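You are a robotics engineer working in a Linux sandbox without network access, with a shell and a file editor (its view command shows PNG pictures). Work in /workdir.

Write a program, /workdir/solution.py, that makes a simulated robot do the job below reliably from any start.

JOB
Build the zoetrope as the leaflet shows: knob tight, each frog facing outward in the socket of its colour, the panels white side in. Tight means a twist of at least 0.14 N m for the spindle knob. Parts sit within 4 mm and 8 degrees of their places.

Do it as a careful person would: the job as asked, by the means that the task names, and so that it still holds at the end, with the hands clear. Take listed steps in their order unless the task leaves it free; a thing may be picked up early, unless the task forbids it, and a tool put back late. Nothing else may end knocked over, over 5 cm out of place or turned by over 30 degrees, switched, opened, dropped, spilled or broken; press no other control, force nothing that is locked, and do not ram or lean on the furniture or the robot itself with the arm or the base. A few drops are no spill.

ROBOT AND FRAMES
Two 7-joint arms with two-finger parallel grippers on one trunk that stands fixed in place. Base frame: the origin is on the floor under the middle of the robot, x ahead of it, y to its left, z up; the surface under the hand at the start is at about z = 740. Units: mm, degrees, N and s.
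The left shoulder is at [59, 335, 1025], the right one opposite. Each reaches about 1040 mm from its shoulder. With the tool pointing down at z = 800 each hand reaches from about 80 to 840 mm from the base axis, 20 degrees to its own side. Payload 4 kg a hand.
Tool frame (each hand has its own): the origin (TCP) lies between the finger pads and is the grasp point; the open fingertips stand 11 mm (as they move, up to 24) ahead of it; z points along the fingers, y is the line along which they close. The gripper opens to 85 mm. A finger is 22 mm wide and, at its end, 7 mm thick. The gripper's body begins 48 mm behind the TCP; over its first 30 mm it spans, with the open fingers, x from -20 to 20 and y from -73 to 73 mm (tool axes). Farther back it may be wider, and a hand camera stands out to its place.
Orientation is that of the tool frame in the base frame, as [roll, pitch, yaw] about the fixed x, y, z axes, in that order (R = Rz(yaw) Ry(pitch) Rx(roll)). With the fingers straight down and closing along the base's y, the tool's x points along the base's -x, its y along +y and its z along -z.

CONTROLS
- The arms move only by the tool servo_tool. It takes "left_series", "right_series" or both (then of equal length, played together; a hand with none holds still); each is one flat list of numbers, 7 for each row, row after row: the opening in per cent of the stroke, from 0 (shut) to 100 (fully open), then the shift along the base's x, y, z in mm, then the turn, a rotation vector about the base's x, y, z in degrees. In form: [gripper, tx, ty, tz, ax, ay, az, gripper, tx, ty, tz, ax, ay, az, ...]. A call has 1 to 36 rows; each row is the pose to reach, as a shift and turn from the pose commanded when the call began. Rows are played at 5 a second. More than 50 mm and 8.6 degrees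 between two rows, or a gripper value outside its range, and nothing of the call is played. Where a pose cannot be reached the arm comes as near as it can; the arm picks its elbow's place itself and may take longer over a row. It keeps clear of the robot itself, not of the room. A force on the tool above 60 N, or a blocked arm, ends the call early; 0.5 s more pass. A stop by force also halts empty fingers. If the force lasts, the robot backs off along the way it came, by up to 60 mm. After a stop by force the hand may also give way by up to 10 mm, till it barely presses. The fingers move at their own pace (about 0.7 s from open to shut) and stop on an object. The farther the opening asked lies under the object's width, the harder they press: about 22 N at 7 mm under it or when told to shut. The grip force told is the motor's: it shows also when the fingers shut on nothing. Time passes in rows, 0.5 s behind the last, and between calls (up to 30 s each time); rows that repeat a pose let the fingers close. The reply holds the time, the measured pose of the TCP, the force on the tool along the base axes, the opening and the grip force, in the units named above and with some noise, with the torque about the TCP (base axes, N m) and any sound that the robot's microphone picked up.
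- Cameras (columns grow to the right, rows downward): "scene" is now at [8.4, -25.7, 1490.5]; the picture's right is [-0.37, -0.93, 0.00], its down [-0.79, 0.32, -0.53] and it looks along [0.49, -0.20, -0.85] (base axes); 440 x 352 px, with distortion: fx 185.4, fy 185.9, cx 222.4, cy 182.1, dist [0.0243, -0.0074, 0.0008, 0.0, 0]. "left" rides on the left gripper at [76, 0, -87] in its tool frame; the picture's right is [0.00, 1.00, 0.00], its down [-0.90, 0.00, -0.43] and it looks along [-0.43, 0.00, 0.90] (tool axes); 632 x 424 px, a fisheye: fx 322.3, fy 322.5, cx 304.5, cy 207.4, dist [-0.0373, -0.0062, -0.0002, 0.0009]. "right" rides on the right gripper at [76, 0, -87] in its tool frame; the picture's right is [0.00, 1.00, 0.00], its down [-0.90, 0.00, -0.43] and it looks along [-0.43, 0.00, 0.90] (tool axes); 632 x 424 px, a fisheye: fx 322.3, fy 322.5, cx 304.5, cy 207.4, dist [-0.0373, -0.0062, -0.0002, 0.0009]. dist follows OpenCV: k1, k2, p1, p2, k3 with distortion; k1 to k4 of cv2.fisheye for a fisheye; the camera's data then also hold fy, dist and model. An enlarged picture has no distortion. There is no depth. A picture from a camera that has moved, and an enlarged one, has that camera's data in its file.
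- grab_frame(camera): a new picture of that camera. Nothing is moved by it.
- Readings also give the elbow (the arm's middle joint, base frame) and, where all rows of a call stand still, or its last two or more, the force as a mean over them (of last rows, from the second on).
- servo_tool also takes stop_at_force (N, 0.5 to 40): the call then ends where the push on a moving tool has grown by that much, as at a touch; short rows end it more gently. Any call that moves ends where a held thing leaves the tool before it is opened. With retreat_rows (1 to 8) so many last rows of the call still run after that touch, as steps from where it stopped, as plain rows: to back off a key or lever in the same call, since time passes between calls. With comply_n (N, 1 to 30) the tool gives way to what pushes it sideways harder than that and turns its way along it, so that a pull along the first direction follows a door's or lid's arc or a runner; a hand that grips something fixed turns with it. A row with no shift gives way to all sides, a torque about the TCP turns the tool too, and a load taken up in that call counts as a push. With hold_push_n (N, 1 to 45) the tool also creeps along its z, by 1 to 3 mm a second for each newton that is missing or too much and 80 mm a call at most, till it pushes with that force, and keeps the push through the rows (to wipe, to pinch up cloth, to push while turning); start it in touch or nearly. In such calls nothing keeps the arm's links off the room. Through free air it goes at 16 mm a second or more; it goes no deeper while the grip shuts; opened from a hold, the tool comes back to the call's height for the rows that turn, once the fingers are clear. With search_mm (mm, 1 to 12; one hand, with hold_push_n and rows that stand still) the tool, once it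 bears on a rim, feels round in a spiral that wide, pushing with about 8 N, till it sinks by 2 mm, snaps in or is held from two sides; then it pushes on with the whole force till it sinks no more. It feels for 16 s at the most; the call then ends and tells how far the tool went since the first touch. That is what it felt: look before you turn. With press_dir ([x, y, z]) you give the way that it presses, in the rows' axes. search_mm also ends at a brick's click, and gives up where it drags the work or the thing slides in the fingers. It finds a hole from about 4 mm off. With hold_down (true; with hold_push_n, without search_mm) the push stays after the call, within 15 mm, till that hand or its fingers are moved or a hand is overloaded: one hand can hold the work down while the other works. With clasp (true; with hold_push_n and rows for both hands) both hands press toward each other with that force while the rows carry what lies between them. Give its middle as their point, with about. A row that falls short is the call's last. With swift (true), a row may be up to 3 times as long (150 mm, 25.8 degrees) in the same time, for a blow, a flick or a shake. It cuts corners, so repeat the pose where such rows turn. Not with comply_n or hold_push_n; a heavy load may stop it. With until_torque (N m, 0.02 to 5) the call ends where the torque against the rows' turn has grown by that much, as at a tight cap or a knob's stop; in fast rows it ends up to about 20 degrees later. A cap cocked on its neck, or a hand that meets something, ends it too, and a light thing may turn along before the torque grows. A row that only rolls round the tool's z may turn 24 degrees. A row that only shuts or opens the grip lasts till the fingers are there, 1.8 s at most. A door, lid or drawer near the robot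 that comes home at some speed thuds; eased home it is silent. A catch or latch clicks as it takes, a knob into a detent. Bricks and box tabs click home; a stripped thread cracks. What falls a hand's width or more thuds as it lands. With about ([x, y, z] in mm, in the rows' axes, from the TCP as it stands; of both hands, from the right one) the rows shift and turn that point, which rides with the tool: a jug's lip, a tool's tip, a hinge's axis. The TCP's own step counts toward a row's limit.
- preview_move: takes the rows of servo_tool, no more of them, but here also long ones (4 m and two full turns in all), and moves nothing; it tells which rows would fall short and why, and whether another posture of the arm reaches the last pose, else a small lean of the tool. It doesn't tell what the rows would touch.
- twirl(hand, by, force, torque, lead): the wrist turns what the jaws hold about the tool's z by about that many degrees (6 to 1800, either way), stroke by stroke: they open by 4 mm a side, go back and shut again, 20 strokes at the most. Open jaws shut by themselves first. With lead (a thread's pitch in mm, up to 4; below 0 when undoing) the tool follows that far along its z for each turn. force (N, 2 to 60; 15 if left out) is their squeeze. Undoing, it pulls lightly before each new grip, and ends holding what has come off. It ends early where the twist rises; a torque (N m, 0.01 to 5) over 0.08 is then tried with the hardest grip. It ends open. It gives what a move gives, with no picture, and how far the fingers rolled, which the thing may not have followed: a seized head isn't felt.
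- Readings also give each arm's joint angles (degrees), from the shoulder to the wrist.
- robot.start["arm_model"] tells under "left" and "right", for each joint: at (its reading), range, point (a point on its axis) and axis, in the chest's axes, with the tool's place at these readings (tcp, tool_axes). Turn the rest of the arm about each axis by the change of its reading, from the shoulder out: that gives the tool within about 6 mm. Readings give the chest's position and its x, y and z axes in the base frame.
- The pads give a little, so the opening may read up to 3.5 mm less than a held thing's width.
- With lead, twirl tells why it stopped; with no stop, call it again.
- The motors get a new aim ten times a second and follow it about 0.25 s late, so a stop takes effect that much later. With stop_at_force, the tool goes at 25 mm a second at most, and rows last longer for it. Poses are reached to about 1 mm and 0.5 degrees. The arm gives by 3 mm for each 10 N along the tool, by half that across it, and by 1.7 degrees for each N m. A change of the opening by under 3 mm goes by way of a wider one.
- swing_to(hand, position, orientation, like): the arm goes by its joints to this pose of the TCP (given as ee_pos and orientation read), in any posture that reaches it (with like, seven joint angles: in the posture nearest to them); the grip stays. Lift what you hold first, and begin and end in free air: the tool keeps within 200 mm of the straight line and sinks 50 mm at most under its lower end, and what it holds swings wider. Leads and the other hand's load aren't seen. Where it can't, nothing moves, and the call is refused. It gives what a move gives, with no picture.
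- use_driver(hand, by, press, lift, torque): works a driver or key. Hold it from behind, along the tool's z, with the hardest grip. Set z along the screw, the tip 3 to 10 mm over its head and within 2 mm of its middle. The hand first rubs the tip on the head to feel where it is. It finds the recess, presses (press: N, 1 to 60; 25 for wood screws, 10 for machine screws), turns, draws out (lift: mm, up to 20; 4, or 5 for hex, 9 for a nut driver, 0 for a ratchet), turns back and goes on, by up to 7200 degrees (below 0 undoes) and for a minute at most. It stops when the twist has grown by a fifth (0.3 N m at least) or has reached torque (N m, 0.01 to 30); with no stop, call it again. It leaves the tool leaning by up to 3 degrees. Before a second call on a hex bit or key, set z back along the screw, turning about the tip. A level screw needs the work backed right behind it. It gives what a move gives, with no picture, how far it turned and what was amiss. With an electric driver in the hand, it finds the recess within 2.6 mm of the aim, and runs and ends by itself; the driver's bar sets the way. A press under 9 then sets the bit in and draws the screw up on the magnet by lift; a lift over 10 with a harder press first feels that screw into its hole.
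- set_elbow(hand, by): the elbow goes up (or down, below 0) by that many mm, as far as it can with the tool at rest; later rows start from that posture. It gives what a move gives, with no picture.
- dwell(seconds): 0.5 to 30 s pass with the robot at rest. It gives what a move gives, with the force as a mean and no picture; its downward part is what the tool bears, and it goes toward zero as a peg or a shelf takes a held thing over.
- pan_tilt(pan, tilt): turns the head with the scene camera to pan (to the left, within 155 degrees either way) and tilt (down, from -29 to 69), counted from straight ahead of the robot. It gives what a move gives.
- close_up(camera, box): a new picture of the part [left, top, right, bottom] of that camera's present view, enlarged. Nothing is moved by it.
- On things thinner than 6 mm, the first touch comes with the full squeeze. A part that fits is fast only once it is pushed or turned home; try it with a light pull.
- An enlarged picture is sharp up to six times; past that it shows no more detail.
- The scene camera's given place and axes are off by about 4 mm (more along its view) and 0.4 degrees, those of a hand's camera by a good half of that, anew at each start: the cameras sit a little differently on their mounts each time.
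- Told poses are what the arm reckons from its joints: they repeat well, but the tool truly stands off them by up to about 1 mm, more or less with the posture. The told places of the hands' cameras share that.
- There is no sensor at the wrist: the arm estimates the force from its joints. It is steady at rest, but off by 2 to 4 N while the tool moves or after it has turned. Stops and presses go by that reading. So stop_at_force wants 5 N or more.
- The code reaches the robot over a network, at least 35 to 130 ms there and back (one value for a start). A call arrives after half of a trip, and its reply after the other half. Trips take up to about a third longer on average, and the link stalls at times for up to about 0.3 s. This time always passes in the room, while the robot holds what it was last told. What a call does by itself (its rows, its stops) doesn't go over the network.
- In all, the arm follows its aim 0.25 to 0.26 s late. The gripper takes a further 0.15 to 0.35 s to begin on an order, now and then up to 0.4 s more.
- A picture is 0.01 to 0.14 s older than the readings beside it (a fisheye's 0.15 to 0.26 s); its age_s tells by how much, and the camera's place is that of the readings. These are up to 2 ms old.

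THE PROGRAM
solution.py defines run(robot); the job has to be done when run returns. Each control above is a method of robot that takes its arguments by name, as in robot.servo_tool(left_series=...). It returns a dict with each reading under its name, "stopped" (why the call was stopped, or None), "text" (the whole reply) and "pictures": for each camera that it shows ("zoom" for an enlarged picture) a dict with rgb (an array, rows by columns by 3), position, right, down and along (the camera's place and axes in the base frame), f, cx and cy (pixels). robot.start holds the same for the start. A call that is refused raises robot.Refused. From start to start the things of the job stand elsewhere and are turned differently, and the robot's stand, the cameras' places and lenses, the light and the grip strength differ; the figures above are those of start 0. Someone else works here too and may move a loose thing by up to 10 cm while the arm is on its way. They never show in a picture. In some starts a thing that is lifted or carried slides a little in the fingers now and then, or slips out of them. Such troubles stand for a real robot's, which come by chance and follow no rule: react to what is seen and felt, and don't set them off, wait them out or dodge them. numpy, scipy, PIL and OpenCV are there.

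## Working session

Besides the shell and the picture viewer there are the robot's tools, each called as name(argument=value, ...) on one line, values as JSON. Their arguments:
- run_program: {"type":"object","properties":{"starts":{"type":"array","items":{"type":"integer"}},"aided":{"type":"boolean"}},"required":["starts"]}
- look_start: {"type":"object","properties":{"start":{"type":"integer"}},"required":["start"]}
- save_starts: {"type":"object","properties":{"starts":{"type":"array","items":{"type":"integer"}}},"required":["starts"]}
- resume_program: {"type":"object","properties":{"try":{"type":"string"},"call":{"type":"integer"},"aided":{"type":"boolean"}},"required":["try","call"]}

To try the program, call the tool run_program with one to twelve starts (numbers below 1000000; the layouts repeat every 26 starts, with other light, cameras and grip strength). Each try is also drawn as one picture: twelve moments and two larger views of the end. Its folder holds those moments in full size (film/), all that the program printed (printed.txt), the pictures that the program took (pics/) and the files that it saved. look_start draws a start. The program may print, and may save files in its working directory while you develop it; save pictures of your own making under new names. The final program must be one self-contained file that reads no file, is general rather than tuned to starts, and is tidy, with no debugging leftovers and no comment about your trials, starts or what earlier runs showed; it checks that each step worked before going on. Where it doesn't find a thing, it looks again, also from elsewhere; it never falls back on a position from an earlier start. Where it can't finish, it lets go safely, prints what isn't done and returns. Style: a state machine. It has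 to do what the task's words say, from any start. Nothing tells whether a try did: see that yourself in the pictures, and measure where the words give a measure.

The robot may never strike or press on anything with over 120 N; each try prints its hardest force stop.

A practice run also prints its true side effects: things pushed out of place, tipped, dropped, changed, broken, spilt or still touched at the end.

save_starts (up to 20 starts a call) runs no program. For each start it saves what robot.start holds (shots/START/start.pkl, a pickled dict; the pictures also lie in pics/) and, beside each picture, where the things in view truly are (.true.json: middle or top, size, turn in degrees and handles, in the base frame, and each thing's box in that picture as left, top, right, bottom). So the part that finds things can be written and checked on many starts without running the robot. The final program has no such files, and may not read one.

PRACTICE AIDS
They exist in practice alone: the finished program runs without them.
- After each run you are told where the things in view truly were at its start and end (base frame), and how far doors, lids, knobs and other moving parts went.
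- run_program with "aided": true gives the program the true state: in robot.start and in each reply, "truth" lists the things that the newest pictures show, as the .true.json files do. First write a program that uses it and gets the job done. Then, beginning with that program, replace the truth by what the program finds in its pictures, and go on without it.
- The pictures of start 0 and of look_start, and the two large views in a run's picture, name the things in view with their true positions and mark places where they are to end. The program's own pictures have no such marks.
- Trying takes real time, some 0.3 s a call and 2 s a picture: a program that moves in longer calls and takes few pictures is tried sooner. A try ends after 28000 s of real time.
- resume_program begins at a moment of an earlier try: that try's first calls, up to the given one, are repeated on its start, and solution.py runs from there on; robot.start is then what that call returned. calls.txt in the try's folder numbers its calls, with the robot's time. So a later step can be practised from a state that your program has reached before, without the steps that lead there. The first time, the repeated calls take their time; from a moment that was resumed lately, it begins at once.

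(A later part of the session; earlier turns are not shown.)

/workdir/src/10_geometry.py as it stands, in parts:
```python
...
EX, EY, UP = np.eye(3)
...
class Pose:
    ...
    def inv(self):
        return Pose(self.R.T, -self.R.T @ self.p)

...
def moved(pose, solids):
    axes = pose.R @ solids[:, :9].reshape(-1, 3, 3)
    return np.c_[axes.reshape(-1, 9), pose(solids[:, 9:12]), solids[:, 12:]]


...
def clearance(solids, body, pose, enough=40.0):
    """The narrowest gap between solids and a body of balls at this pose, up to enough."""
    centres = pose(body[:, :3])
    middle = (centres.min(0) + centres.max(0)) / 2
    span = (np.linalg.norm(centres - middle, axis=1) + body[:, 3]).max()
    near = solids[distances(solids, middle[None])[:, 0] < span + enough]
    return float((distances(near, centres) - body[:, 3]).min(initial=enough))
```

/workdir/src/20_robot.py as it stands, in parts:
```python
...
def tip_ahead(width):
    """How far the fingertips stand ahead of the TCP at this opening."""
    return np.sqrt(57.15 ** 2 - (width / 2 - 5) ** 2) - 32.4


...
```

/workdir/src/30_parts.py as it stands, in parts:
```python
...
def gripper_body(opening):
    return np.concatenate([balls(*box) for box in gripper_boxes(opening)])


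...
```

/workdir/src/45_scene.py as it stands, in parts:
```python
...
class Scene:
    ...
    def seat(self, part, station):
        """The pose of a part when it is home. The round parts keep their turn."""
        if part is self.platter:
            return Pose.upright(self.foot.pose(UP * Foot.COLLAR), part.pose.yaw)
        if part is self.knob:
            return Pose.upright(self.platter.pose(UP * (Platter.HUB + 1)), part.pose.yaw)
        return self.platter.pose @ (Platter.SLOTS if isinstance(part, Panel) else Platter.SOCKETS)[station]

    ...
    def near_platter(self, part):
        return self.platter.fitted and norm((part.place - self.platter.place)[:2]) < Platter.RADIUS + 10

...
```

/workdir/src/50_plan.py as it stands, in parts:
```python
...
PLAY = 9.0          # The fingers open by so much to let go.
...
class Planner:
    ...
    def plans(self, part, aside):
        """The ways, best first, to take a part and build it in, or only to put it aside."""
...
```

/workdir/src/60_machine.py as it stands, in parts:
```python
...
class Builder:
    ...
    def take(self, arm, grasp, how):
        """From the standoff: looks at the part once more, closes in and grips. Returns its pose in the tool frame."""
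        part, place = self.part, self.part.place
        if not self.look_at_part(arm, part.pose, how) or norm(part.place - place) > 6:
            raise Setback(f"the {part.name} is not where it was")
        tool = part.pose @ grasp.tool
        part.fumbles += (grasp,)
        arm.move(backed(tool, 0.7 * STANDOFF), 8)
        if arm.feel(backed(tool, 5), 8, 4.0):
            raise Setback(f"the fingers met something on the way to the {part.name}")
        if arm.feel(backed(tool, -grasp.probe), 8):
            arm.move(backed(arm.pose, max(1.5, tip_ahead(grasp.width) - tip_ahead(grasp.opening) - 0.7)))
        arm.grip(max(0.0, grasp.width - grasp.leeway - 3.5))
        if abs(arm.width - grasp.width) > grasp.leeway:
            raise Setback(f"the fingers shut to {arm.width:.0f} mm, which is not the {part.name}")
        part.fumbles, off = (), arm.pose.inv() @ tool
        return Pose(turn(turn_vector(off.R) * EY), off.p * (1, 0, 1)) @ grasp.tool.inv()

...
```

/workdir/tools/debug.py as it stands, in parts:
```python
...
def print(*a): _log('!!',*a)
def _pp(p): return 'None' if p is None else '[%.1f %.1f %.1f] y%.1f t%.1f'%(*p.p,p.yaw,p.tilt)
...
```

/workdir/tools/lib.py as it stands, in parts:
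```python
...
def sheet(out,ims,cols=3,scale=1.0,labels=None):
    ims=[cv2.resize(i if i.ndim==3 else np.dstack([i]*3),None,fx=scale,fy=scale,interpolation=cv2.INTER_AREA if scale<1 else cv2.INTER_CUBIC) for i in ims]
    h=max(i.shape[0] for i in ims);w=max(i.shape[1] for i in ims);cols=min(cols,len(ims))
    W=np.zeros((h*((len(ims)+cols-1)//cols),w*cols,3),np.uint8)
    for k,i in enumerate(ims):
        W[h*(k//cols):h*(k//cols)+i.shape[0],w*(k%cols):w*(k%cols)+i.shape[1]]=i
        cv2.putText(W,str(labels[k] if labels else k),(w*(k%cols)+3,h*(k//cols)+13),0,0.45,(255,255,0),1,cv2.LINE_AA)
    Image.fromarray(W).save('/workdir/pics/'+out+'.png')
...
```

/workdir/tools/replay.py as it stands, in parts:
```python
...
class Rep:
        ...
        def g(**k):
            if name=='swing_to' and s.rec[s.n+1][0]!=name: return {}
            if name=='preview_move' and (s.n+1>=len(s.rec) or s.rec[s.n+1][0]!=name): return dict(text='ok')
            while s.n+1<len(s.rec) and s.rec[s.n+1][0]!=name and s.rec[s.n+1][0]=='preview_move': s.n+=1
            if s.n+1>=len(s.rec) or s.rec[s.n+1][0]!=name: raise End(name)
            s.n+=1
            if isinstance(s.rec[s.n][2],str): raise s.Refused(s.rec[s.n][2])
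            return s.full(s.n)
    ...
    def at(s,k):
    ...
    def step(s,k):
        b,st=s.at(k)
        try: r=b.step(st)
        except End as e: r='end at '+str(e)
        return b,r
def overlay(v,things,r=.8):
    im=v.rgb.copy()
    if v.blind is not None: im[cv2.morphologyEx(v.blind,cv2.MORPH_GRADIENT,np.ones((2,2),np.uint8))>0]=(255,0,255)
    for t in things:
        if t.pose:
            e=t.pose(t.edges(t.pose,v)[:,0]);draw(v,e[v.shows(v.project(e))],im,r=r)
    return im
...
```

run_program(starts=[54,58,59,61,63,65,66,69,71,73,74,77], aided=true)

```text
start 54: the program ran to its end; ended at 689 s after 492 calls; force stops 0; side effects: none; picture: runs/023_start54/film.png
truly, at the start (base frame, mm): zoetrope foot middle [436.0, -139.0, 781.0], turned -178.0 degrees; zoetrope platter middle [462.0, -534.0, 771.0], turned -1.0 degrees; hopping frog middle [531.0, 8.0, 761.0], turned 48.0 degrees; drum panel middle [272.0, 260.0, 801.0], turned -90.0 degrees; hopping frog middle [227.0, 127.0, 767.0], turned 59.0 degrees; drum panel middle [310.0, 260.0, 801.0], turned -90.0 degrees; hopping frog middle [634.0, 198.0, 773.0], turned -116.0 degrees; drum panel middle [348.0, 260.0, 801.0], turned -90.0 degrees; hopping frog middle [412.0, 46.0, 788.0], turned -138.0 degrees; drum panel middle [386.0, 260.0, 801.0], turned -90.0 degrees; hopping frog middle [380.0, 354.0, 779.0], turned 1.0 degrees; drum panel middle [424.0, 260.0, 801.0], turned -90.0 degrees; hopping frog middle [390.0, 176.0, 787.0], turned -86.0 degrees; drum panel middle [462.0, 260.0, 801.0], turned -90.0 degrees; hopping frog middle [546.0, 90.0, 781.0], turned -147.0 degrees; drum panel middle [500.0, 260.0, 801.0], turned -90.0 degrees
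truly, at the end (base frame, mm): zoetrope foot middle [346.0, -164.0, 781.0], turned -177.0 degrees; zoetrope platter middle [372.0, -245.0, 812.0], turned 40.0 degrees; hopping frog middle [531.0, 8.0, 761.0], turned 48.0 degrees; drum panel middle [272.0, 260.0, 801.0], turned -90.0 degrees; hopping frog middle [227.0, 127.0, 767.0], turned 59.0 degrees; drum panel middle [310.0, 260.0, 801.0], turned -90.0 degrees; hopping frog middle [634.0, 198.0, 773.0], turned -116.0 degrees; drum panel middle [348.0, 260.0, 801.0], turned -90.0 degrees; hopping frog middle [412.0, 46.0, 788.0], turned -138.0 degrees; drum panel middle [386.0, 260.0, 801.0], turned -90.0 degrees; hopping frog middle [380.0, 354.0, 779.0], turned 1.0 degrees; drum panel middle [424.0, 260.0, 801.0], turned -90.0 degrees; hopping frog middle [390.0, 176.0, 787.0], turned -86.0 degrees; drum panel middle [462.0, 260.0, 801.0], turned -90.0 degrees; hopping frog middle [546.0, 90.0, 781.0], turned -147.0 degrees; drum panel middle [500.0, 260.0, 801.0], turned -90.0 degrees
0 fitted carr:platter loca:knob loca:knob loca:knob loca:knob loca:knob loca:knob loca:knob loca:knob loca:platter loca:platter loca:platter loca:platter loca:platter loca:platter loca:platter

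start 58: the program ran to its end; ended at 476 s after 271 calls; force stops 0; side effects: none; picture: runs/023_start58/film.png
truly, at the start (base frame, mm): zoetrope foot middle [514.0, -35.0, 781.0], turned 150.0 degrees; zoetrope platter middle [592.0, -419.0, 771.0], turned 161.0 degrees; hopping frog middle [430.0, 177.0, 772.0], turned -47.0 degrees; drum panel middle [372.0, 360.0, 801.0], turned -90.0 degrees; hopping frog middle [650.0, 184.0, 778.0], turned -65.0 degrees; drum panel middle [410.0, 360.0, 801.0], turned -90.0 degrees; hopping frog middle [446.0, 125.0, 773.0], turned 88.0 degrees; drum panel middle [448.0, 360.0, 801.0], turned -90.0 degrees; hopping frog middle [325.0, 440.0, 777.0], turned 114.0 degrees; drum panel middle [486.0, 360.0, 801.0], turned -90.0 degrees; hopping frog middle [731.0, 312.0, 779.0], turned 40.0 degrees; drum panel middle [524.0, 360.0, 801.0], turned -90.0 degrees; hopping frog middle [506.0, 253.0, 787.0], turned -158.0 degrees; drum panel middle [562.0, 360.0, 801.0], turned -90.0 degrees; hopping frog middle [336.0, 30.0, 770.0], turned 37.0 degrees; drum panel middle [600.0, 360.0, 801.0], turned -90.0 degrees
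truly, at the end (base frame, mm): zoetrope foot middle [514.0, -35.0, 781.0], turned 150.0 degrees; zoetrope platter middle [514.0, -36.0, 792.0], turned 161.0 degrees; hopping frog middle [430.0, 177.0, 772.0], turned -47.0 degrees; drum panel middle [372.0, 360.0, 801.0], turned -90.0 degrees; hopping frog middle [650.0, 184.0, 778.0], turned -65.0 degrees; drum panel middle [410.0, 360.0, 801.0], turned -90.0 degrees; hopping frog middle [446.0, 125.0, 773.0], turned 88.0 degrees; drum panel middle [448.0, 360.0, 801.0], turned -90.0 degrees; hopping frog middle [325.0, 440.0, 777.0], turned 114.0 degrees; drum panel middle [486.0, 360.0, 801.0], turned -90.0 degrees; hopping frog middle [731.0, 312.0, 779.0], turned 40.0 degrees; drum panel middle [524.0, 360.0, 801.0], turned -90.0 degrees; hopping frog middle [506.0, 253.0, 787.0], turned -158.0 degrees; drum panel middle [562.0, 360.0, 801.0], turned -90.0 degrees; hopping frog middle [336.0, 30.0, 770.0], turned 37.0 degrees; drum panel middle [600.0, 360.0, 801.0], turned -90.0 degrees
1 fitted carr:knob loca:knob loca:knob loca:knob carr:knob inse:knob tigh:knob loca:knob

start 59: the program ran to its end; ended at 1770 s after 1036 calls; force stops 0; side effects: none; picture: runs/023_start59/film.png
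truly, at the start (base frame, mm): zoetrope foot middle [462.0, -122.0, 781.0], turned -93.0 degrees; zoetrope platter middle [371.0, -534.0, 771.0], turned 24.0 degrees; hopping frog middle [633.0, 129.0, 761.0], turned -109.0 degrees; drum panel middle [272.0, 248.0, 801.0], turned -88.0 degrees; hopping frog middle [450.0, 47.0, 778.0], turned 12.0 degrees; drum panel middle [309.0, 250.0, 801.0], turned -88.0 degrees; hopping frog middle [507.0, 21.0, 773.0], turned -120.0 degrees; drum panel middle [347.0, 251.0, 801.0], turned -88.0 degrees; hopping frog middle [240.0, 95.0, 777.0], turned 70.0 degrees; drum panel middle [385.0, 252.0, 801.0], turned -88.0 degrees; hopping frog middle [623.0, 302.0, 779.0], turned 171.0 degrees; drum panel middle [423.0, 254.0, 801.0], turned -88.0 degrees; hopping frog middle [296.0, -56.0, 776.0], turned 104.0 degrees; drum panel middle [461.0, 255.0, 801.0], turned -88.0 degrees; hopping frog middle [239.0, -86.0, 770.0], turned -142.0 degrees; drum panel middle [499.0, 256.0, 801.0], turned -88.0 degrees
truly, at the end (base frame, mm): zoetrope foot middle [462.0, -122.0, 781.0], turned -93.0 degrees; zoetrope platter middle [462.0, -122.0, 792.0], turned 48.0 degrees; hopping frog middle [511.0, -167.0, 799.0], turned 48.0 degrees; drum panel middle [406.0, 178.0, 775.0], turned 25.0 degrees; hopping frog middle [529.0, -119.0, 805.0], turned 93.0 degrees; drum panel middle [391.0, -201.0, 828.0], turned 138.0 degrees; hopping frog middle [507.0, -73.0, 811.0], turned 138.0 degrees; drum panel middle [361.0, -14.0, 749.0], turned -91.0 degrees; hopping frog middle [459.0, -56.0, 815.0], turned -177.0 degrees; drum panel middle [406.0, 34.0, 755.0], turned -171.0 degrees; hopping frog middle [413.0, -78.0, 817.0], turned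 -132.0 degrees; drum panel middle [534.0, -44.0, 828.0], turned 138.0 degrees; hopping frog middle [397.0, -125.0, 814.0], turned -87.0 degrees; drum panel middle [458.0, -17.0, 828.0], turned -177.0 degrees; hopping frog middle [418.0, -170.0, 808.0], turned -42.0 degrees; drum panel middle [384.0, -51.0, 828.0], turned -132.0 degrees
15 fitted carr:blue carr:teal carr:p1 carr:p4 loca:p4 hand:p3 carr:p3 pick:p1 loca:p1 loca:p3 loca:p4 loca:p4 loca:p4 loca:p1 loca:p1 loca:p1 loca:p1 loca:p1 loca:p3 loca:p3 loca:p3 loca:p3 pick:p4 loca:p3 pick:p4

start 61: the program ran to its end; ended at 1982 s after 1126 calls; force stops 0; side effects: zoe panel on the floor; zoe panel on the floor; picture: runs/023_start61/film.png
truly, at the start (base frame, mm): zoetrope foot middle [477.0, -93.0, 781.0], turned -38.0 degrees; zoetrope platter middle [484.0, -496.0, 771.0], turned 145.0 degrees; hopping frog middle [709.0, 345.0, 761.0], turned -111.0 degrees; drum panel middle [361.0, 299.0, 801.0], turned -90.0 degrees; hopping frog middle [588.0, 177.0, 778.0], turned 122.0 degrees; drum panel middle [399.0, 299.0, 801.0], turned -90.0 degrees; hopping frog middle [652.0, 30.0, 773.0], turned 101.0 degrees; drum panel middle [437.0, 299.0, 801.0], turned -90.0 degrees; hopping frog middle [330.0, 394.0, 777.0], turned 172.0 degrees; drum panel middle [475.0, 299.0, 801.0], turned -90.0 degrees; hopping frog middle [553.0, 82.0, 790.0], turned 93.0 degrees; drum panel middle [513.0, 299.0, 801.0], turned -90.0 degrees; hopping frog middle [637.0, -23.0, 776.0], turned -85.0 degrees; drum panel middle [551.0, 298.0, 801.0], turned -90.0 degrees; hopping frog middle [533.0, 150.0, 781.0], turned 69.0 degrees; drum panel middle [589.0, 298.0, 801.0], turned -90.0 degrees
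truly, at the end (base frame, mm): zoetrope foot middle [477.0, -94.0, 781.0], turned -38.0 degrees; zoetrope platter middle [477.0, -94.0, 792.0], turned 78.0 degrees; hopping frog middle [542.0, -108.0, 799.0], turned 78.0 degrees; drum panel middle [234.0, 452.0, 2.0], turned 57.0 degrees; hopping frog middle [533.0, -58.0, 805.0], turned 123.0 degrees; drum panel middle [500.0, 10.0, 828.0], turned 168.0 degrees; hopping frog middle [491.0, -29.0, 811.0], turned 167.0 degrees; drum panel middle [254.0, 306.0, 2.0], turned -78.0 degrees; hopping frog middle [441.0, -38.0, 815.0], turned -147.0 degrees; drum panel middle [566.0, -36.0, 828.0], turned 123.0 degrees; hopping frog middle [413.0, -80.0, 817.0], turned -102.0 degrees; drum panel middle [419.0, -5.0, 828.0], turned -147.0 degrees; hopping frog middle [422.0, -129.0, 814.0], turned -57.0 degrees; drum panel middle [581.0, -116.0, 828.0], turned 78.0 degrees; hopping frog middle [463.0, -157.0, 808.0], turned -12.0 degrees; drum panel middle [373.0, -72.0, 828.0], turned -102.0 degrees
16 fitted loca:knob carr:purple carr:blue loca:green loca:blue carr:p1 carr:p2 inse:p5 carr:p6 carr:p3 pick:p6 pick:p6 loca:p1 pick:p6 pick:p6 pick:p6 loca:p6 pick:p6 loca:p2 loca:p2 loca:p1 loca:p3 loca:p3 plan:p1 loca:p1 loca:p2 plan:p2 pick:p2 loca:p2 loca:p2

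start 63: the program ran to its end; ended at 992 s after 467 calls; force stops 0; side effects: none; picture: runs/023_start63/film.png
truly, at the start (base frame, mm): zoetrope foot middle [500.0, -222.0, 781.0], turned -176.0 degrees; zoetrope platter middle [516.0, -572.0, 771.0], turned -160.0 degrees; hopping frog middle [649.0, -113.0, 761.0], turned 91.0 degrees; drum panel middle [372.0, 210.0, 801.0], turned -90.0 degrees; hopping frog middle [603.0, 86.0, 778.0], turned 127.0 degrees; drum panel middle [410.0, 210.0, 801.0], turned -90.0 degrees; hopping frog middle [323.0, 41.0, 773.0], turned -53.0 degrees; drum panel middle [448.0, 210.0, 801.0], turned -90.0 degrees; hopping frog middle [539.0, -31.0, 777.0], turned -35.0 degrees; drum panel middle [486.0, 210.0, 801.0], turned -90.0 degrees; hopping frog middle [684.0, 241.0, 779.0], turned -118.0 degrees; drum panel middle [524.0, 210.0, 801.0], turned -90.0 degrees; hopping frog middle [358.0, -28.0, 776.0], turned 16.0 degrees; drum panel middle [562.0, 210.0, 801.0], turned -90.0 degrees; hopping frog middle [369.0, -241.0, 770.0], turned 69.0 degrees; drum panel middle [600.0, 210.0, 801.0], turned -90.0 degrees
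truly, at the end (base frame, mm): zoetrope foot middle [500.0, -222.0, 781.0], turned -176.0 degrees; zoetrope platter middle [500.0, -222.0, 792.0], turned -98.0 degrees; hopping frog middle [435.0, -213.0, 799.0], turned -98.0 degrees; drum panel middle [372.0, 210.0, 801.0], turned -90.0 degrees; hopping frog middle [623.0, -174.0, 756.0], turned 13.0 degrees; drum panel middle [410.0, 210.0, 801.0], turned -90.0 degrees; hopping frog middle [491.0, -288.0, 811.0], turned -9.0 degrees; drum panel middle [448.0, 210.0, 801.0], turned -90.0 degrees; hopping frog middle [499.0, -59.0, 754.0], turned 100.0 degrees; drum panel middle [486.0, 210.0, 801.0], turned -90.0 degrees; hopping frog middle [684.0, 241.0, 779.0], turned -118.0 degrees; drum panel middle [524.0, 210.0, 801.0], turned -90.0 degrees; hopping frog middle [552.0, -183.0, 814.0], turned 125.0 degrees; drum panel middle [562.0, 210.0, 801.0], turned -90.0 degrees; hopping frog middle [394.0, -33.0, 753.0], turned 60.0 degrees; drum panel middle [600.0, 210.0, 801.0], turned -90.0 degrees
5 fitted carr:knob carr:orange carr:pink carr:green loca:purple carr:orange carr:orange set_:orange carr:orange carr:orange carr:orange set_:orange set_:orange set_:orange set_:orange

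start 65: the program ran to its end; ended at 1934 s after 1227 calls; force stops 0; side effects: zoe panel on the floor; zoe panel on the floor; zoe frog green on the floor; picture: runs/023_start65/film.png
truly, at the start (base frame, mm): zoetrope foot middle [562.0, -22.0, 781.0], turned -85.0 degrees; zoetrope platter middle [583.0, -345.0, 771.0], turned -90.0 degrees; hopping frog middle [461.0, 160.0, 772.0], turned -179.0 degrees; drum panel middle [422.0, 360.0, 801.0], turned -90.0 degrees; hopping frog middle [722.0, 403.0, 767.0], turned -178.0 degrees; drum panel middle [460.0, 360.0, 801.0], turned -90.0 degrees; hopping frog middle [682.0, -152.0, 773.0], turned 79.0 degrees; drum panel middle [498.0, 360.0, 801.0], turned -90.0 degrees; hopping frog middle [372.0, 424.0, 777.0], turned 107.0 degrees; drum panel middle [536.0, 360.0, 801.0], turned -90.0 degrees; hopping frog middle [430.0, -20.0, 779.0], turned 118.0 degrees; drum panel middle [574.0, 360.0, 801.0], turned -90.0 degrees; hopping frog middle [607.0, 115.0, 776.0], turned -147.0 degrees; drum panel middle [612.0, 360.0, 801.0], turned -90.0 degrees; hopping frog middle [394.0, 81.0, 770.0], turned -106.0 degrees; drum panel middle [650.0, 360.0, 801.0], turned -90.0 degrees
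truly, at the end (base frame, mm): zoetrope foot middle [610.0, -64.0, 781.0], turned -79.0 degrees; zoetrope platter middle [610.0, -64.0, 792.0], turned 128.0 degrees; hopping frog middle [141.0, 118.0, 59.0], turned -165.0 degrees; drum panel middle [694.0, 1.0, 828.0], turned 128.0 degrees; hopping frog middle [618.0, 3.0, 805.0], turned 173.0 degrees; drum panel middle [-312.0, 726.0, 2.0], turned 102.0 degrees; hopping frog middle [569.0, -11.0, 811.0], turned -142.0 degrees; drum panel middle [78.0, 359.0, 2.0], turned -60.0 degrees; hopping frog middle [357.0, 42.0, 14.0], turned 24.0 degrees; drum panel middle [505.0, -50.0, 828.0], turned -97.0 degrees; hopping frog middle [558.0, -104.0, 817.0], turned -52.0 degrees; drum panel middle [623.0, 42.0, 828.0], turned 173.0 degrees; hopping frog middle [602.0, -128.0, 814.0], turned -7.0 degrees; drum panel middle [544.0, 22.0, 828.0], turned -142.0 degrees; hopping frog middle [650.0, -115.0, 808.0], turned 38.0 degrees; drum panel middle [675.0, -148.0, 828.0], turned 38.0 degrees
14 fitted carr:platter carr:red sear:red sear:red sear:red carr:green sear:green sear:green sear:green loca:pink carr:p2 carr:p3 carr:p4 loca:p3 hand:p4 loca:p3 loca:p2 loca:p2 loca:p2 loca:p2 loca:p2 loca:p3 loca:p3 loca:p3 loca:p3 loca:p3 loca:p2

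start 66: the program ran to its end; ended at 153 s after 110 calls; force stops 0; side effects: none; picture: runs/023_start66/film.png
truly, at the start (base frame, mm): zoetrope foot middle [544.0, -105.0, 781.0], turned -163.0 degrees; zoetrope platter middle [458.0, -462.0, 771.0], turned 162.0 degrees; hopping frog middle [723.0, 265.0, 761.0], turned -79.0 degrees; drum panel middle [378.0, 322.0, 801.0], turned -91.0 degrees; hopping frog middle [321.0, -25.0, 767.0], turned -37.0 degrees; drum panel middle [416.0, 322.0, 801.0], turned -91.0 degrees; hopping frog middle [726.0, 323.0, 773.0], turned -104.0 degrees; drum panel middle [454.0, 321.0, 801.0], turned -91.0 degrees; hopping frog middle [338.0, 297.0, 777.0], turned -99.0 degrees; drum panel middle [492.0, 321.0, 801.0], turned -91.0 degrees; hopping frog middle [472.0, 241.0, 790.0], turned 123.0 degrees; drum panel middle [530.0, 320.0, 801.0], turned -91.0 degrees; hopping frog middle [636.0, 142.0, 787.0], turned -28.0 degrees; drum panel middle [568.0, 320.0, 801.0], turned -91.0 degrees; hopping frog middle [382.0, -215.0, 770.0], turned 99.0 degrees; drum panel middle [606.0, 319.0, 801.0], turned -91.0 degrees
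truly, at the end (base frame, mm): zoetrope foot middle [510.0, -48.0, 781.0], turned -163.0 degrees; zoetrope platter middle [519.0, -143.0, 804.0], turned 173.0 degrees; hopping frog middle [723.0, 265.0, 761.0], turned -79.0 degrees; drum panel middle [378.0, 322.0, 801.0], turned -91.0 degrees; hopping frog middle [321.0, -25.0, 767.0], turned -37.0 degrees; drum panel middle [416.0, 322.0, 801.0], turned -91.0 degrees; hopping frog middle [726.0, 323.0, 773.0], turned -104.0 degrees; drum panel middle [454.0, 321.0, 801.0], turned -91.0 degrees; hopping frog middle [338.0, 297.0, 777.0], turned -99.0 degrees; drum panel middle [492.0, 321.0, 801.0], turned -91.0 degrees; hopping frog middle [472.0, 241.0, 790.0], turned 123.0 degrees; drum panel middle [530.0, 320.0, 801.0], turned -91.0 degrees; hopping frog middle [636.0, 142.0, 787.0], turned -28.0 degrees; drum panel middle [568.0, 320.0, 801.0], turned -91.0 degrees; hopping frog middle [382.0, -215.0, 770.0], turned 99.0 degrees; drum panel middle [606.0, 319.0, 801.0], turned -91.0 degrees
0 fitted carr:platter loca:platter loca:platter loca:platter loca:platter loca:platter loca:platter loca:platter

start 69: the program ran to its end; ended at 2048 s after 1095 calls; force stops 0; side effects: none; picture: runs/023_start69/film.png
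truly, at the start (base frame, mm): zoetrope foot middle [367.0, -98.0, 781.0], turned -178.0 degrees; zoetrope platter middle [434.0, -348.0, 771.0], turned 176.0 degrees; hopping frog middle [626.0, 186.0, 761.0], turned -40.0 degrees; drum panel middle [322.0, 310.0, 801.0], turned -90.0 degrees; hopping frog middle [465.0, 181.0, 778.0], turned 176.0 degrees; drum panel middle [360.0, 310.0, 801.0], turned -90.0 degrees; hopping frog middle [319.0, 217.0, 784.0], turned 42.0 degrees; drum panel middle [398.0, 310.0, 801.0], turned -90.0 degrees; hopping frog middle [532.0, 73.0, 777.0], turned -78.0 degrees; drum panel middle [436.0, 310.0, 801.0], turned -90.0 degrees; hopping frog middle [274.0, 122.0, 779.0], turned 120.0 degrees; drum panel middle [474.0, 310.0, 801.0], turned -90.0 degrees; hopping frog middle [654.0, 339.0, 776.0], turned 111.0 degrees; drum panel middle [512.0, 310.0, 801.0], turned -90.0 degrees; hopping frog middle [448.0, 56.0, 770.0], turned 51.0 degrees; drum panel middle [550.0, 310.0, 801.0], turned -90.0 degrees
truly, at the end (base frame, mm): zoetrope foot middle [367.0, -98.0, 781.0], turned -178.0 degrees; zoetrope platter middle [367.0, -98.0, 792.0], turned 175.0 degrees; hopping frog middle [373.0, -32.0, 799.0], turned 175.0 degrees; drum panel middle [131.0, 165.0, 48.0], turned -85.0 degrees; hopping frog middle [653.0, -340.0, 756.0], turned -97.0 degrees; drum panel middle [376.0, 8.0, 828.0], turned 175.0 degrees; hopping frog middle [301.0, -93.0, 811.0], turned -95.0 degrees; drum panel middle [299.0, -17.0, 828.0], turned -140.0 degrees; hopping frog middle [317.0, -141.0, 815.0], turned -49.0 degrees; drum panel middle [359.0, -204.0, 828.0], turned -5.0 degrees; hopping frog middle [362.0, -164.0, 817.0], turned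 -5.0 degrees; drum panel middle [501.0, -228.0, 749.0], turned 60.0 degrees; hopping frog middle [410.0, -148.0, 814.0], turned 40.0 degrees; drum panel middle [287.0, -167.0, 828.0], turned 130.0 degrees; hopping frog middle [432.0, -103.0, 808.0], turned 86.0 degrees; drum panel middle [262.0, -89.0, 828.0], turned -95.0 degrees
15 fitted carr:red carr:orange carr:orange carr:orange loca:orange carr:orange carr:orange carr:orange carr:p5 carr:p6 carr:p1 loca:p6 loca:p6 loca:p1 loca:p5 loca:p5 loca:p6 loca:p1 loca:p1 loca:p1 pick:p1 loca:p5 loca:p6 loca:p6 loca:p6 loca:p6 loca:p1

start 71: the program ran to its end; ended at 985 s after 460 calls; force stops 0; side effects: none; picture: runs/023_start71/film.png
truly, at the start (base frame, mm): zoetrope foot middle [470.0, -88.0, 781.0], turned 180.0 degrees; zoetrope platter middle [461.0, -513.0, 771.0], turned -92.0 degrees; hopping frog middle [358.0, 57.0, 761.0], turned -93.0 degrees; drum panel middle [305.0, 325.0, 801.0], turned -88.0 degrees; hopping frog middle [290.0, 224.0, 778.0], turned 17.0 degrees; drum panel middle [343.0, 326.0, 801.0], turned -88.0 degrees; hopping frog middle [467.0, 402.0, 773.0], turned -84.0 degrees; drum panel middle [381.0, 327.0, 801.0], turned -88.0 degrees; hopping frog middle [454.0, 54.0, 777.0], turned -114.0 degrees; drum panel middle [419.0, 329.0, 801.0], turned -88.0 degrees; hopping frog middle [298.0, -155.0, 779.0], turned -75.0 degrees; drum panel middle [457.0, 330.0, 801.0], turned -88.0 degrees; hopping frog middle [503.0, 114.0, 787.0], turned -31.0 degrees; drum panel middle [495.0, 332.0, 801.0], turned -88.0 degrees; hopping frog middle [302.0, 47.0, 770.0], turned 167.0 degrees; drum panel middle [533.0, 333.0, 801.0], turned -88.0 degrees
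truly, at the end (base frame, mm): zoetrope foot middle [470.0, -88.0, 781.0], turned 180.0 degrees; zoetrope platter middle [470.0, -87.0, 792.0], turned -93.0 degrees; hopping frog middle [404.0, -84.0, 799.0], turned -92.0 degrees; drum panel middle [305.0, 325.0, 801.0], turned -88.0 degrees; hopping frog middle [421.0, -132.0, 805.0], turned -48.0 degrees; drum panel middle [343.0, 326.0, 801.0], turned -88.0 degrees; hopping frog middle [459.0, -27.0, 792.0], turned -29.0 degrees; drum panel middle [381.0, 327.0, 801.0], turned -88.0 degrees; hopping frog middle [514.0, -137.0, 815.0], turned 42.0 degrees; drum panel middle [419.0, 329.0, 801.0], turned -88.0 degrees; hopping frog middle [298.0, -155.0, 779.0], turned -75.0 degrees; drum panel middle [455.0, 330.0, 801.0], turned -88.0 degrees; hopping frog middle [518.0, -44.0, 814.0], turned 132.0 degrees; drum panel middle [495.0, 332.0, 801.0], turned -88.0 degrees; hopping frog middle [473.0, -23.0, 808.0], turned 180.0 degrees; drum panel middle [533.0, 333.0, 801.0], turned -88.0 degrees
7 fitted carr:pink carr:yellow plan:pink carr:yellow carr:yellow set_:yellow carr:yellow carr:yellow carr:yellow set_:yellow set_:yellow set_:yellow set_:yellow

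start 73: the program ran to its end; ended at 893 s after 448 calls; force stops 0; side effects: zoe frog purple is still touched; picture: runs/023_start73/film.png
truly, at the start (base frame, mm): zoetrope foot middle [445.0, -146.0, 781.0], turned 163.0 degrees; zoetrope platter middle [373.0, -499.0, 771.0], turned -157.0 degrees; hopping frog middle [225.0, 53.0, 761.0], turned 54.0 degrees; drum panel middle [272.0, 260.0, 801.0], turned -90.0 degrees; hopping frog middle [520.0, 5.0, 767.0], turned 101.0 degrees; drum panel middle [310.0, 260.0, 801.0], turned -90.0 degrees; hopping frog middle [618.0, 292.0, 773.0], turned -17.0 degrees; drum panel middle [348.0, 260.0, 801.0], turned -90.0 degrees; hopping frog middle [259.0, 177.0, 788.0], turned -104.0 degrees; drum panel middle [386.0, 260.0, 801.0], turned -90.0 degrees; hopping frog middle [294.0, -177.0, 779.0], turned -38.0 degrees; drum panel middle [424.0, 260.0, 801.0], turned -90.0 degrees; hopping frog middle [287.0, 13.0, 776.0], turned -117.0 degrees; drum panel middle [462.0, 260.0, 801.0], turned -90.0 degrees; hopping frog middle [433.0, 12.0, 770.0], turned 131.0 degrees; drum panel middle [500.0, 260.0, 801.0], turned -90.0 degrees
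truly, at the end (base frame, mm): zoetrope foot middle [431.0, -180.0, 781.0], turned 161.0 degrees; zoetrope platter middle [431.0, -180.0, 792.0], turned -169.0 degrees; hopping frog middle [418.0, -116.0, 799.0], turned -169.0 degrees; drum panel middle [272.0, 260.0, 801.0], turned -90.0 degrees; hopping frog middle [375.0, -143.0, 805.0], turned -124.0 degrees; drum panel middle [310.0, 260.0, 801.0], turned -90.0 degrees; hopping frog middle [365.0, -193.0, 811.0], turned -79.0 degrees; drum panel middle [348.0, 260.0, 801.0], turned -90.0 degrees; hopping frog middle [259.0, 177.0, 788.0], turned -104.0 degrees; drum panel middle [386.0, 260.0, 801.0], turned -90.0 degrees; hopping frog middle [393.0, -260.0, 796.0], turned 89.0 degrees; drum panel middle [424.0, 260.0, 801.0], turned -90.0 degrees; hopping frog middle [485.0, -217.0, 814.0], turned 55.0 degrees; drum panel middle [462.0, 260.0, 801.0], turned -90.0 degrees; hopping frog middle [494.0, -168.0, 808.0], turned 98.0 degrees; drum panel middle [500.0, 260.0, 801.0], turned -90.0 degrees
7 fitted carr:platter carr:platter carr:pink carr:teal carr:pink carr:pink set_:pink carr:pink carr:pink carr:pink set_:pink set_:pink set_:pink set_:pink

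start 74: the program ran to its end; ended at 973 s after 451 calls; force stops 0; side effects: none; picture: runs/023_start74/film.png
truly, at the start (base frame, mm): zoetrope foot middle [553.0, -114.0, 781.0], turned -88.0 degrees; zoetrope platter middle [427.0, -450.0, 771.0], turned 115.0 degrees; hopping frog middle [341.0, 145.0, 761.0], turned -40.0 degrees; drum panel middle [372.0, 310.0, 801.0], turned -90.0 degrees; hopping frog middle [652.0, 28.0, 767.0], turned -167.0 degrees; drum panel middle [410.0, 310.0, 801.0], turned -90.0 degrees; hopping frog middle [727.0, 201.0, 773.0], turned 105.0 degrees; drum panel middle [448.0, 310.0, 801.0], turned -90.0 degrees; hopping frog middle [594.0, 100.0, 788.0], turned -35.0 degrees; drum panel middle [486.0, 310.0, 801.0], turned -90.0 degrees; hopping frog middle [403.0, 43.0, 779.0], turned -89.0 degrees; drum panel middle [524.0, 310.0, 801.0], turned -90.0 degrees; hopping frog middle [723.0, 337.0, 776.0], turned 91.0 degrees; drum panel middle [562.0, 310.0, 801.0], turned -90.0 degrees; hopping frog middle [327.0, 328.0, 770.0], turned -62.0 degrees; drum panel middle [600.0, 310.0, 801.0], turned -90.0 degrees
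truly, at the end (base frame, mm): zoetrope foot middle [553.0, -114.0, 781.0], turned -88.0 degrees; zoetrope platter middle [553.0, -114.0, 792.0], turned 153.0 degrees; hopping frog middle [583.0, -55.0, 799.0], turned 153.0 degrees; drum panel middle [372.0, 310.0, 801.0], turned -90.0 degrees; hopping frog middle [532.0, -51.0, 805.0], turned -162.0 degrees; drum panel middle [410.0, 310.0, 801.0], turned -90.0 degrees; hopping frog middle [357.0, 34.0, 758.0], turned 169.0 degrees; drum panel middle [448.0, 310.0, 801.0], turned -90.0 degrees; hopping frog middle [493.0, -136.0, 816.0], turned -72.0 degrees; drum panel middle [486.0, 310.0, 801.0], turned -90.0 degrees; hopping frog middle [383.0, 1.0, 756.0], turned -88.0 degrees; drum panel middle [524.0, 310.0, 801.0], turned -90.0 degrees; hopping frog middle [575.0, -176.0, 814.0], turned 18.0 degrees; drum panel middle [562.0, 310.0, 801.0], turned -90.0 degrees; hopping frog middle [619.0, -171.0, 791.0], turned -44.0 degrees; drum panel middle [600.0, 310.0, 801.0], turned -90.0 degrees
7 fitted carr:yellow carr:purple plan:purple carr:yellow carr:yellow loca:yellow loca:blue carr:yellow carr:yellow carr:yellow set_:yellow set_:yellow set_:yellow

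start 77: the program ran to its end; ended at 1672 s after 968 calls; force stops 0; side effects: zoe panel on the floor; picture: runs/023_start77/film.png
truly, at the start (base frame, mm): zoetrope foot middle [438.0, -50.0, 781.0], turned 8.0 degrees; zoetrope platter middle [554.0, -458.0, 771.0], turned -4.0 degrees; hopping frog middle [521.0, 141.0, 772.0], turned -14.0 degrees; drum panel middle [372.0, 360.0, 801.0], turned -90.0 degrees; hopping frog middle [379.0, 440.0, 767.0], turned -6.0 degrees; drum panel middle [410.0, 360.0, 801.0], turned -90.0 degrees; hopping frog middle [330.0, 120.0, 773.0], turned 25.0 degrees; drum panel middle [448.0, 360.0, 801.0], turned -90.0 degrees; hopping frog middle [690.0, 280.0, 777.0], turned 75.0 degrees; drum panel middle [486.0, 360.0, 801.0], turned -90.0 degrees; hopping frog middle [629.0, -67.0, 779.0], turned 31.0 degrees; drum panel middle [524.0, 360.0, 801.0], turned -90.0 degrees; hopping frog middle [525.0, 221.0, 787.0], turned 25.0 degrees; drum panel middle [562.0, 360.0, 801.0], turned -90.0 degrees; hopping frog middle [583.0, 102.0, 770.0], turned -137.0 degrees; drum panel middle [600.0, 360.0, 801.0], turned -90.0 degrees
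truly, at the end (base frame, mm): zoetrope foot middle [438.0, -50.0, 781.0], turned 8.0 degrees; zoetrope platter middle [438.0, -50.0, 792.0], turned 80.0 degrees; hopping frog middle [525.0, -35.0, 791.0], turned -132.0 degrees; drum panel middle [542.0, -70.0, 828.0], turned 80.0 degrees; hopping frog middle [493.0, -12.0, 805.0], turned 124.0 degrees; drum panel middle [383.0, 368.0, 769.0], turned -94.0 degrees; hopping frog middle [450.0, 15.0, 811.0], turned 169.0 degrees; drum panel middle [350.0, -110.0, 828.0], turned -55.0 degrees; hopping frog middle [400.0, 4.0, 815.0], turned -145.0 degrees; drum panel middle [419.0, -154.0, 828.0], turned -10.0 degrees; hopping frog middle [373.0, -38.0, 817.0], turned -101.0 degrees; drum panel middle [525.0, 10.0, 828.0], turned 125.0 degrees; hopping frog middle [384.0, -87.0, 814.0], turned -55.0 degrees; drum panel middle [334.0, -31.0, 828.0], turned -100.0 degrees; hopping frog middle [426.0, -114.0, 808.0], turned -11.0 degrees; drum panel middle [286.0, 154.0, 2.0], turned 2.0 degrees
15 fitted carr:red carr:pink loca:red carr:pink carr:pink plan:red plan:red plan:red plan:red pick:red plan:red carr:p2 carr:p5 carr:p7 loca:p5 loca:p5 loca:p2 loca:p7 inse:p8 loca:p5 loca:p2 loca:p5 loca:p2 loca:p2 loca:p2 loca:p2 loca:p2 pick:p7 plan:p7 plan:p7 plan:p7 loca:p7 loca:p7
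```

```bash
cd /workdir/runs; for s in 54 58 59 61 63 65 66 69 71 73 74 77; do echo "--- $s"; grep -h '^!!' 023_start$s/trace.txt | sed -E 's/^!! //; s/ frog//; s/the //g; s/is not where it was/NW/; s/ y-?[0-9.]+ t[0-9.]+//; s/\.[0-9]//g' | grep -v 'carry: dropped' | cut -c1-70 | uniq -c | awk '{c=$1; $1=""; printf "%s%s;", $0, (c>1?" x" c:"")} END {print ""}' | cut -c1-900; done
```

```text
--- 54
 test drop platter [353 -188 886]; locate: knob NW x8; locate: foot was not found x7; Not done: platter, knob, red, orange frog, yellow frog, green frog, te;
--- 58
 test drop knob [435 -132 879]; locate: knob NW x3; carry: left arm fell short by 3 mm and 0 degrees; insert: knob ended 17 mm above its seat; tighten: knob is no longer on spindle; locate: knob NW; Not done: knob, red, orange frog, yellow frog, green frog, teal frog,;
--- 59
 test drop blue [341 -88 909]; test drop teal [549 170 940]; test drop panel 1 [332 149 979]; test drop panel 4 [449 145 978]; locate: panel 4 NW; hand_over: panel 3 NW; test drop panel 3 [452 -75 994]; pick: fingers shut to 0 mm, which is not panel 1; locate: panel 1 NW; locate: panel 3 NW; locate: panel 4 NW x3; locate: panel 1 NW x5; locate: panel 3 NW x4; pick: panel 4 NW; locate: panel 3 NW; inspect: panel 4 is not seen in its seat; inspect: panel 6 is not seen in its seat; pick: fingers shut to 0 mm, which is not panel 4; Not done: panel 1, panel 3, panel 4.;
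--- 61
 locate: knob NW; test drop purple [530 -132 898]; test drop blue [493 -154 909]; locate: green NW; locate: blue NW; carry: left arm stopped in row 13 (left hand): held thing left tool; c; test drop panel 2 [411 13 953]; insert: panel 5 ended 19 mm above its seat; test drop panel 6 [337 -35 978]; test drop panel 3 [372 172 954]; pick: fingers shut to 0 mm, which is not panel 6; pick: panel 6 NW; locate: panel 1 NW; pick: panel 6 NW x2; pick: fingers shut to 0 mm, which is not panel 6; locate: panel 6 NW; pick: panel 6 NW; locate: panel 2 NW x2; locate: panel 1 NW; locate: panel 3 NW x2; plan: there is no way to take panel 1; locate: panel 1 NW; locate: panel 2 NW; plan: there is no way to take panel 2; pick: panel 2 NW; locate: panel 2 NW x2; Not done: panel 2, panel 6.;
--- 63
 test drop knob [363 -124 854]; carry: right arm stopped in row 17 (right hand): held thing left tool;; test drop pink [447 -96 898]; test drop green [539 -62 911]; locate: purple NW; carry: left arm cannot bring orange to its seat x2; set_aside: left arm finds no way; carry: left arm cannot bring orange to its seat x3; set_aside: left arm finds no way x4; Not done: orange, green frog, teal frog, purple frog, pink frog, panel;
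--- 65
 test drop platter [570 -159 886]; test drop red [461 152 885]; search: red is nowhere to be seen x3; test drop green [372 423 936]; search: green is nowhere to be seen x3; locate: pink NW; test drop panel 2 [406 310 954]; test drop panel 3 [419 294 953]; test drop panel 4 [410 6 953]; locate: panel 3 NW; hand_over: panel 4 NW; locate: panel 3 NW; locate: left arm fell short by 4 mm and 1 degrees; locate: left arm fell short by 21 mm and 1 degrees; locate: left arm fell short by 20 mm and 1 degrees; locate: left arm fell short by 6 mm and 1 degrees; locate: left arm fell short by 4 mm and 1 degrees; locate: panel 3 NW x5; locate: panel 2 NW; inspect: panel 2 is not seen in its seat; Not done: red, green frog, panel 2, panel 3.;
--- 66
 test drop platter [544 -103 885]; locate: foot was not found x7; Not done: platter, knob, red, orange frog, yellow frog, green frog, te;
--- 69
 test drop red [497 75 891]; test drop orange [465 181 875]; carry: right arm cannot bring orange to its seat x2; locate: orange NW; carry: left arm cannot bring orange to its seat x3; test drop panel 5 [449 -192 966]; test drop panel 6 [493 154 953]; test drop panel 1 [155 122 953]; locate: panel 6 NW x2; locate: panel 1 NW; locate: panel 5 NW x2; locate: panel 6 NW; locate: panel 1 NW x3; pick: panel 1 NW; locate: panel 5 NW; locate: panel 6 NW x4; inspect: panel 1 is not seen in its seat; inspect: panel 4 is not seen in its seat; inspect: panel 8 is not seen in its seat; locate: panel 1 NW; Not done: orange, panel 1, panel 6.;
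--- 71
 test drop pink [430 -27 892]; test drop yellow [468 283 924]; plan: there is no way to take pink; carry: right arm cannot bring yellow to its seat x2; set_aside: right arm finds no way; carry: right arm cannot bring yellow to its seat x3; set_aside: right arm finds no way x4; Not done: yellow, teal frog, pink frog, panel 1, panel 2, panel 3, pan;
--- 73
 test drop platter [397 -385 886]; carry: foot NW; test drop pink [476 -70 886]; test drop teal [471 -207 915]; carry: right arm cannot bring pink to its seat x2; set_aside: right arm finds no way; carry: right arm cannot bring pink to its seat x3; set_aside: right arm finds no way x4; finish: right arm fell short by 4 mm and 2 degrees; Not done: green, teal frog, pink frog, panel 1, panel 2, panel 3, pane;
--- 74
 test drop yellow [678 139 900]; test drop purple [571 -168 897]; plan: there is no way to take purple; carry: right arm cannot bring yellow to its seat x2; locate: yellow NW; locate: blue NW; carry: right arm cannot bring yellow to its seat x3; set_aside: right arm finds no way x3; Not done: yellow, teal frog, purple frog, panel 1, panel 2, panel 3, p;
--- 77
 test drop red [497 -71 885]; test drop pink [717 384 885]; locate: red NW; carry: left arm cannot bring pink to its seat x2; plan: there is no way to take red x4; pick: fingers shut to 0 mm, which is not red; plan: there is no way to take red; test drop panel 2 [411 360 954]; test drop panel 5 [365 54 978]; test drop panel 7 [424 41 1003]; locate: panel 5 NW x2; locate: panel 2 NW; locate: panel 7 NW; insert: panel 8 found nothing to bear on; locate: panel 5 NW; locate: panel 2 NW; locate: panel 5 NW; locate: panel 2 NW x5; pick: panel 7 NW; plan: there is no way to take panel 7 x3; locate: panel 7 NW x2; inspect: panel 5 is not seen in its seat;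 Not done: red, panel 2, panel 7.;
```

```bash
cd /workdir/tools; cat > p4.py <<'E'
from replay import *
from replay import _pp
import lib,io,time,re
lib._LOG=io.StringIO()
for s in (63,69,71,73,74,77):
    R=Rep(23,s);old=re.split(r'(?m)^== ',open(R.dir+'/trace.txt').read())[1:];last=-9
    for k,(name,n,sn) in enumerate(R.snaps[:-1]):
        if 'cannot bring' in old[k]:
            if k-last>7:
                b,st=R.at(k);part=b.part;sc=b.scene;g=b.plans[0].grasp;seat=sc.seat(part,part.station);tool=seat@b.held.inv()
                gaps={t.name[:6]:round(clearance(moved(t.pose,t.solids),gripper_body(g.width+PLAY),tool,8),1) for t in sc.things if t.pose and t is not part}
                print(s,k,part.name,R.snaps[k-1][0],'w',g.width,'d%.0f'%((g.tool(UP*tip_ahead(g.width))-part.handle)@g.tool.R[:,2]),'tilt%.0f'%tool.tilt,{a:v for a,v in gaps.items() if v<3},'loose',[p.name[:6] for p in sc.frogs if not p.fitted and p.pose and sc.near_platter(p) and p is not part])
            last=k
E
python3 p4.py; cat pics.py mont.py | head -40; ls ../runs/023_start71/film
```

```text
63 85 orange frog HAND_OVER w 26.5 d22 tilt180 {'yellow': -8.0} loose []
69 97 orange frog HAND_OVER w 26.5 d22 tilt180 {'yellow': -7.7} loose []
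69 110 orange frog HAND_OVER w 26.5 d22 tilt180 {'yellow': -8.2} loose []
69 120 orange frog HAND_OVER w 26.5 d22 tilt180 {'yellow': -8.2} loose []
71 80 yellow frog HAND_OVER w 26.5 d22 tilt180 {'green ': -6.0} loose ['pink f']
73 85 pink frog HAND_OVER w 26.5 d22 tilt180 {'purple': -3.1} loose ['teal f']
74 68 yellow frog HAND_OVER w 26.5 d22 tilt180 {'green ': -5.8} loose ['purple']
74 91 yellow frog HAND_OVER w 26.5 d22 tilt180 {'green ': -6.2} loose ['purple']
77 83 pink frog HAND_OVER w 26.5 d22 tilt180 {'purple': -3.0} loose ['red fr']
"""pics.py RUN START SNAP... : shows the raw pictures of some states (env S=scale, C=cols)"""
from replay import *
R=Rep(int(sys.argv[1]),int(sys.argv[2]));ims=[];lb=[]
for k in map(int,sys.argv[3:]):
    n,n2=R.snaps[k][1],(R.snaps[k+1][1] if k+1<len(R.snaps) else len(R.rec)-1)
    for i in range(n+1,n2+1):
        if R.rec[i][0]=='close_up': ims.append(R.full(i)['pictures']['zoom']['rgb']);lb.append('%d %s #%d'%(k,R.snaps[k][0],i))
sheet('a',ims,int(os.environ.get('C',4)),float(os.environ.get('S',.5)),lb)
import sys
from PIL import Image, ImageDraw
def mont(out,files,cols=3,scale=1.0,rot=False):
    ims=[Image.open(f).convert('RGB') for f in files]
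    if rot: ims=[i.rotate(180) for i in ims]
    ims=[i.resize((int(i.width*scale),int(i.height*scale)),Image.LANCZOS) for i in ims]
    w=max(i.width for i in ims);h=max(i.height for i in ims)
    rows=(len(ims)+cols-1)//cols
    W=Image.new('RGB',(w*min(cols,len(ims)),h*rows))
    for k,(i,f) in enumerate(zip(ims,files)):
        W.paste(i,(w*(k%cols),h*(k//cols)))
        ImageDraw.Draw(W).text((w*(k%cols)+3,h*(k//cols)+3),'/'.join(f.split('/')[-3:]).replace('pics/',''),fill=(255,255,0))
    W.save(out)
if __name__=='__main__':
    mont(sys.argv[1],sys.argv[4:],int(sys.argv[2]),abs(float(sys.argv[3])),float(sys.argv[3])<0)
00_0s.png
01_25s.png
02_63s.png
03_102s.png
04_132s.png
05_169s.png
06_235s.png
07_442s.png
08_545s.png
09_676s.png
10_840s.png
11_985s.png
```

```bash
cd /workdir/tools; cat > lastloc.py <<'E'
"""lastloc.py RUN start:part[:index] ... : the second picture of a LOCATE of a part, with the fit"""
from replay import *
from replay import _pp
import lib,io
lib._LOG=io.StringIO();ims=[];lb=[]
for a in sys.argv[2:]:
    s,p,*i=a.split(':');R=Rep(int(sys.argv[1]),int(s))
    ks=[int(p)] if p.isdigit() else [k for k,(name,n,sn) in enumerate(R.snaps[:-1]) if name=='LOCATE' and p.replace('_',' ') in sn['part']]
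    k=ks[int(i[0]) if i else -1];b,r=R.step(k)
    print(a,ks,k,r,_pp(b.part.pose),'m%.2f'%b.part.merit)
    if R.views:
        v=R.views[min(int(os.environ.get('V',1)),len(R.views)-1)];im=overlay(v,[b.part],1.0);f=420/max(im.shape);ims.append(cv2.resize(im,None,fx=f,fy=f,interpolation=cv2.INTER_AREA));lb.append('%s %d'%(a,k))
sheet('a',ims,4,1,lb)
E
python3 lastloc.py 23 71:pink 74:purple 77:red 58:knob:1 58:knob:2 58:knob:4 54:platter 66:platter
```

```text
71:pink [37, 72] 72 State.PLAN [401.6 -19.2 781.4] y22.8 t67.8 m0.93
74:purple [46, 60] 60 State.PLAN [599.5 -194.4 782.9] y174.9 t74.5 m0.99
77:red [18, 62, 96, 100, 104, 108, 112, 117] 117 State.PLAN [536.0 -52.1 792.6] y32.4 t92.2 m0.99
58:knob:1 [10, 17, 20, 23, 28, 31, 45] 17 State.RECOVER [397.2 -169.7 757.6] y-156.4 t98.5 m0.82
58:knob:2 [10, 17, 20, 23, 28, 31, 45] 20 State.RECOVER [396.8 -170.4 756.3] y-157.8 t87.5 m0.68
58:knob:4 [10, 17, 20, 23, 28, 31, 45] 28 State.RECOVER [373.6 -176.4 755.6] y-159.8 t91.9 m0.84
54:platter [8, 50, 53, 56, 59, 62, 65, 68] 68 State.RECOVER [389.5 -257.7 751.0] y-57.0 t0.0 m0.54
66:platter [3, 10, 13, 16, 19, 22, 25, 28] 28 State.RECOVER [533.5 -145.6 751.0] y75.0 t0.0 m0.48
```

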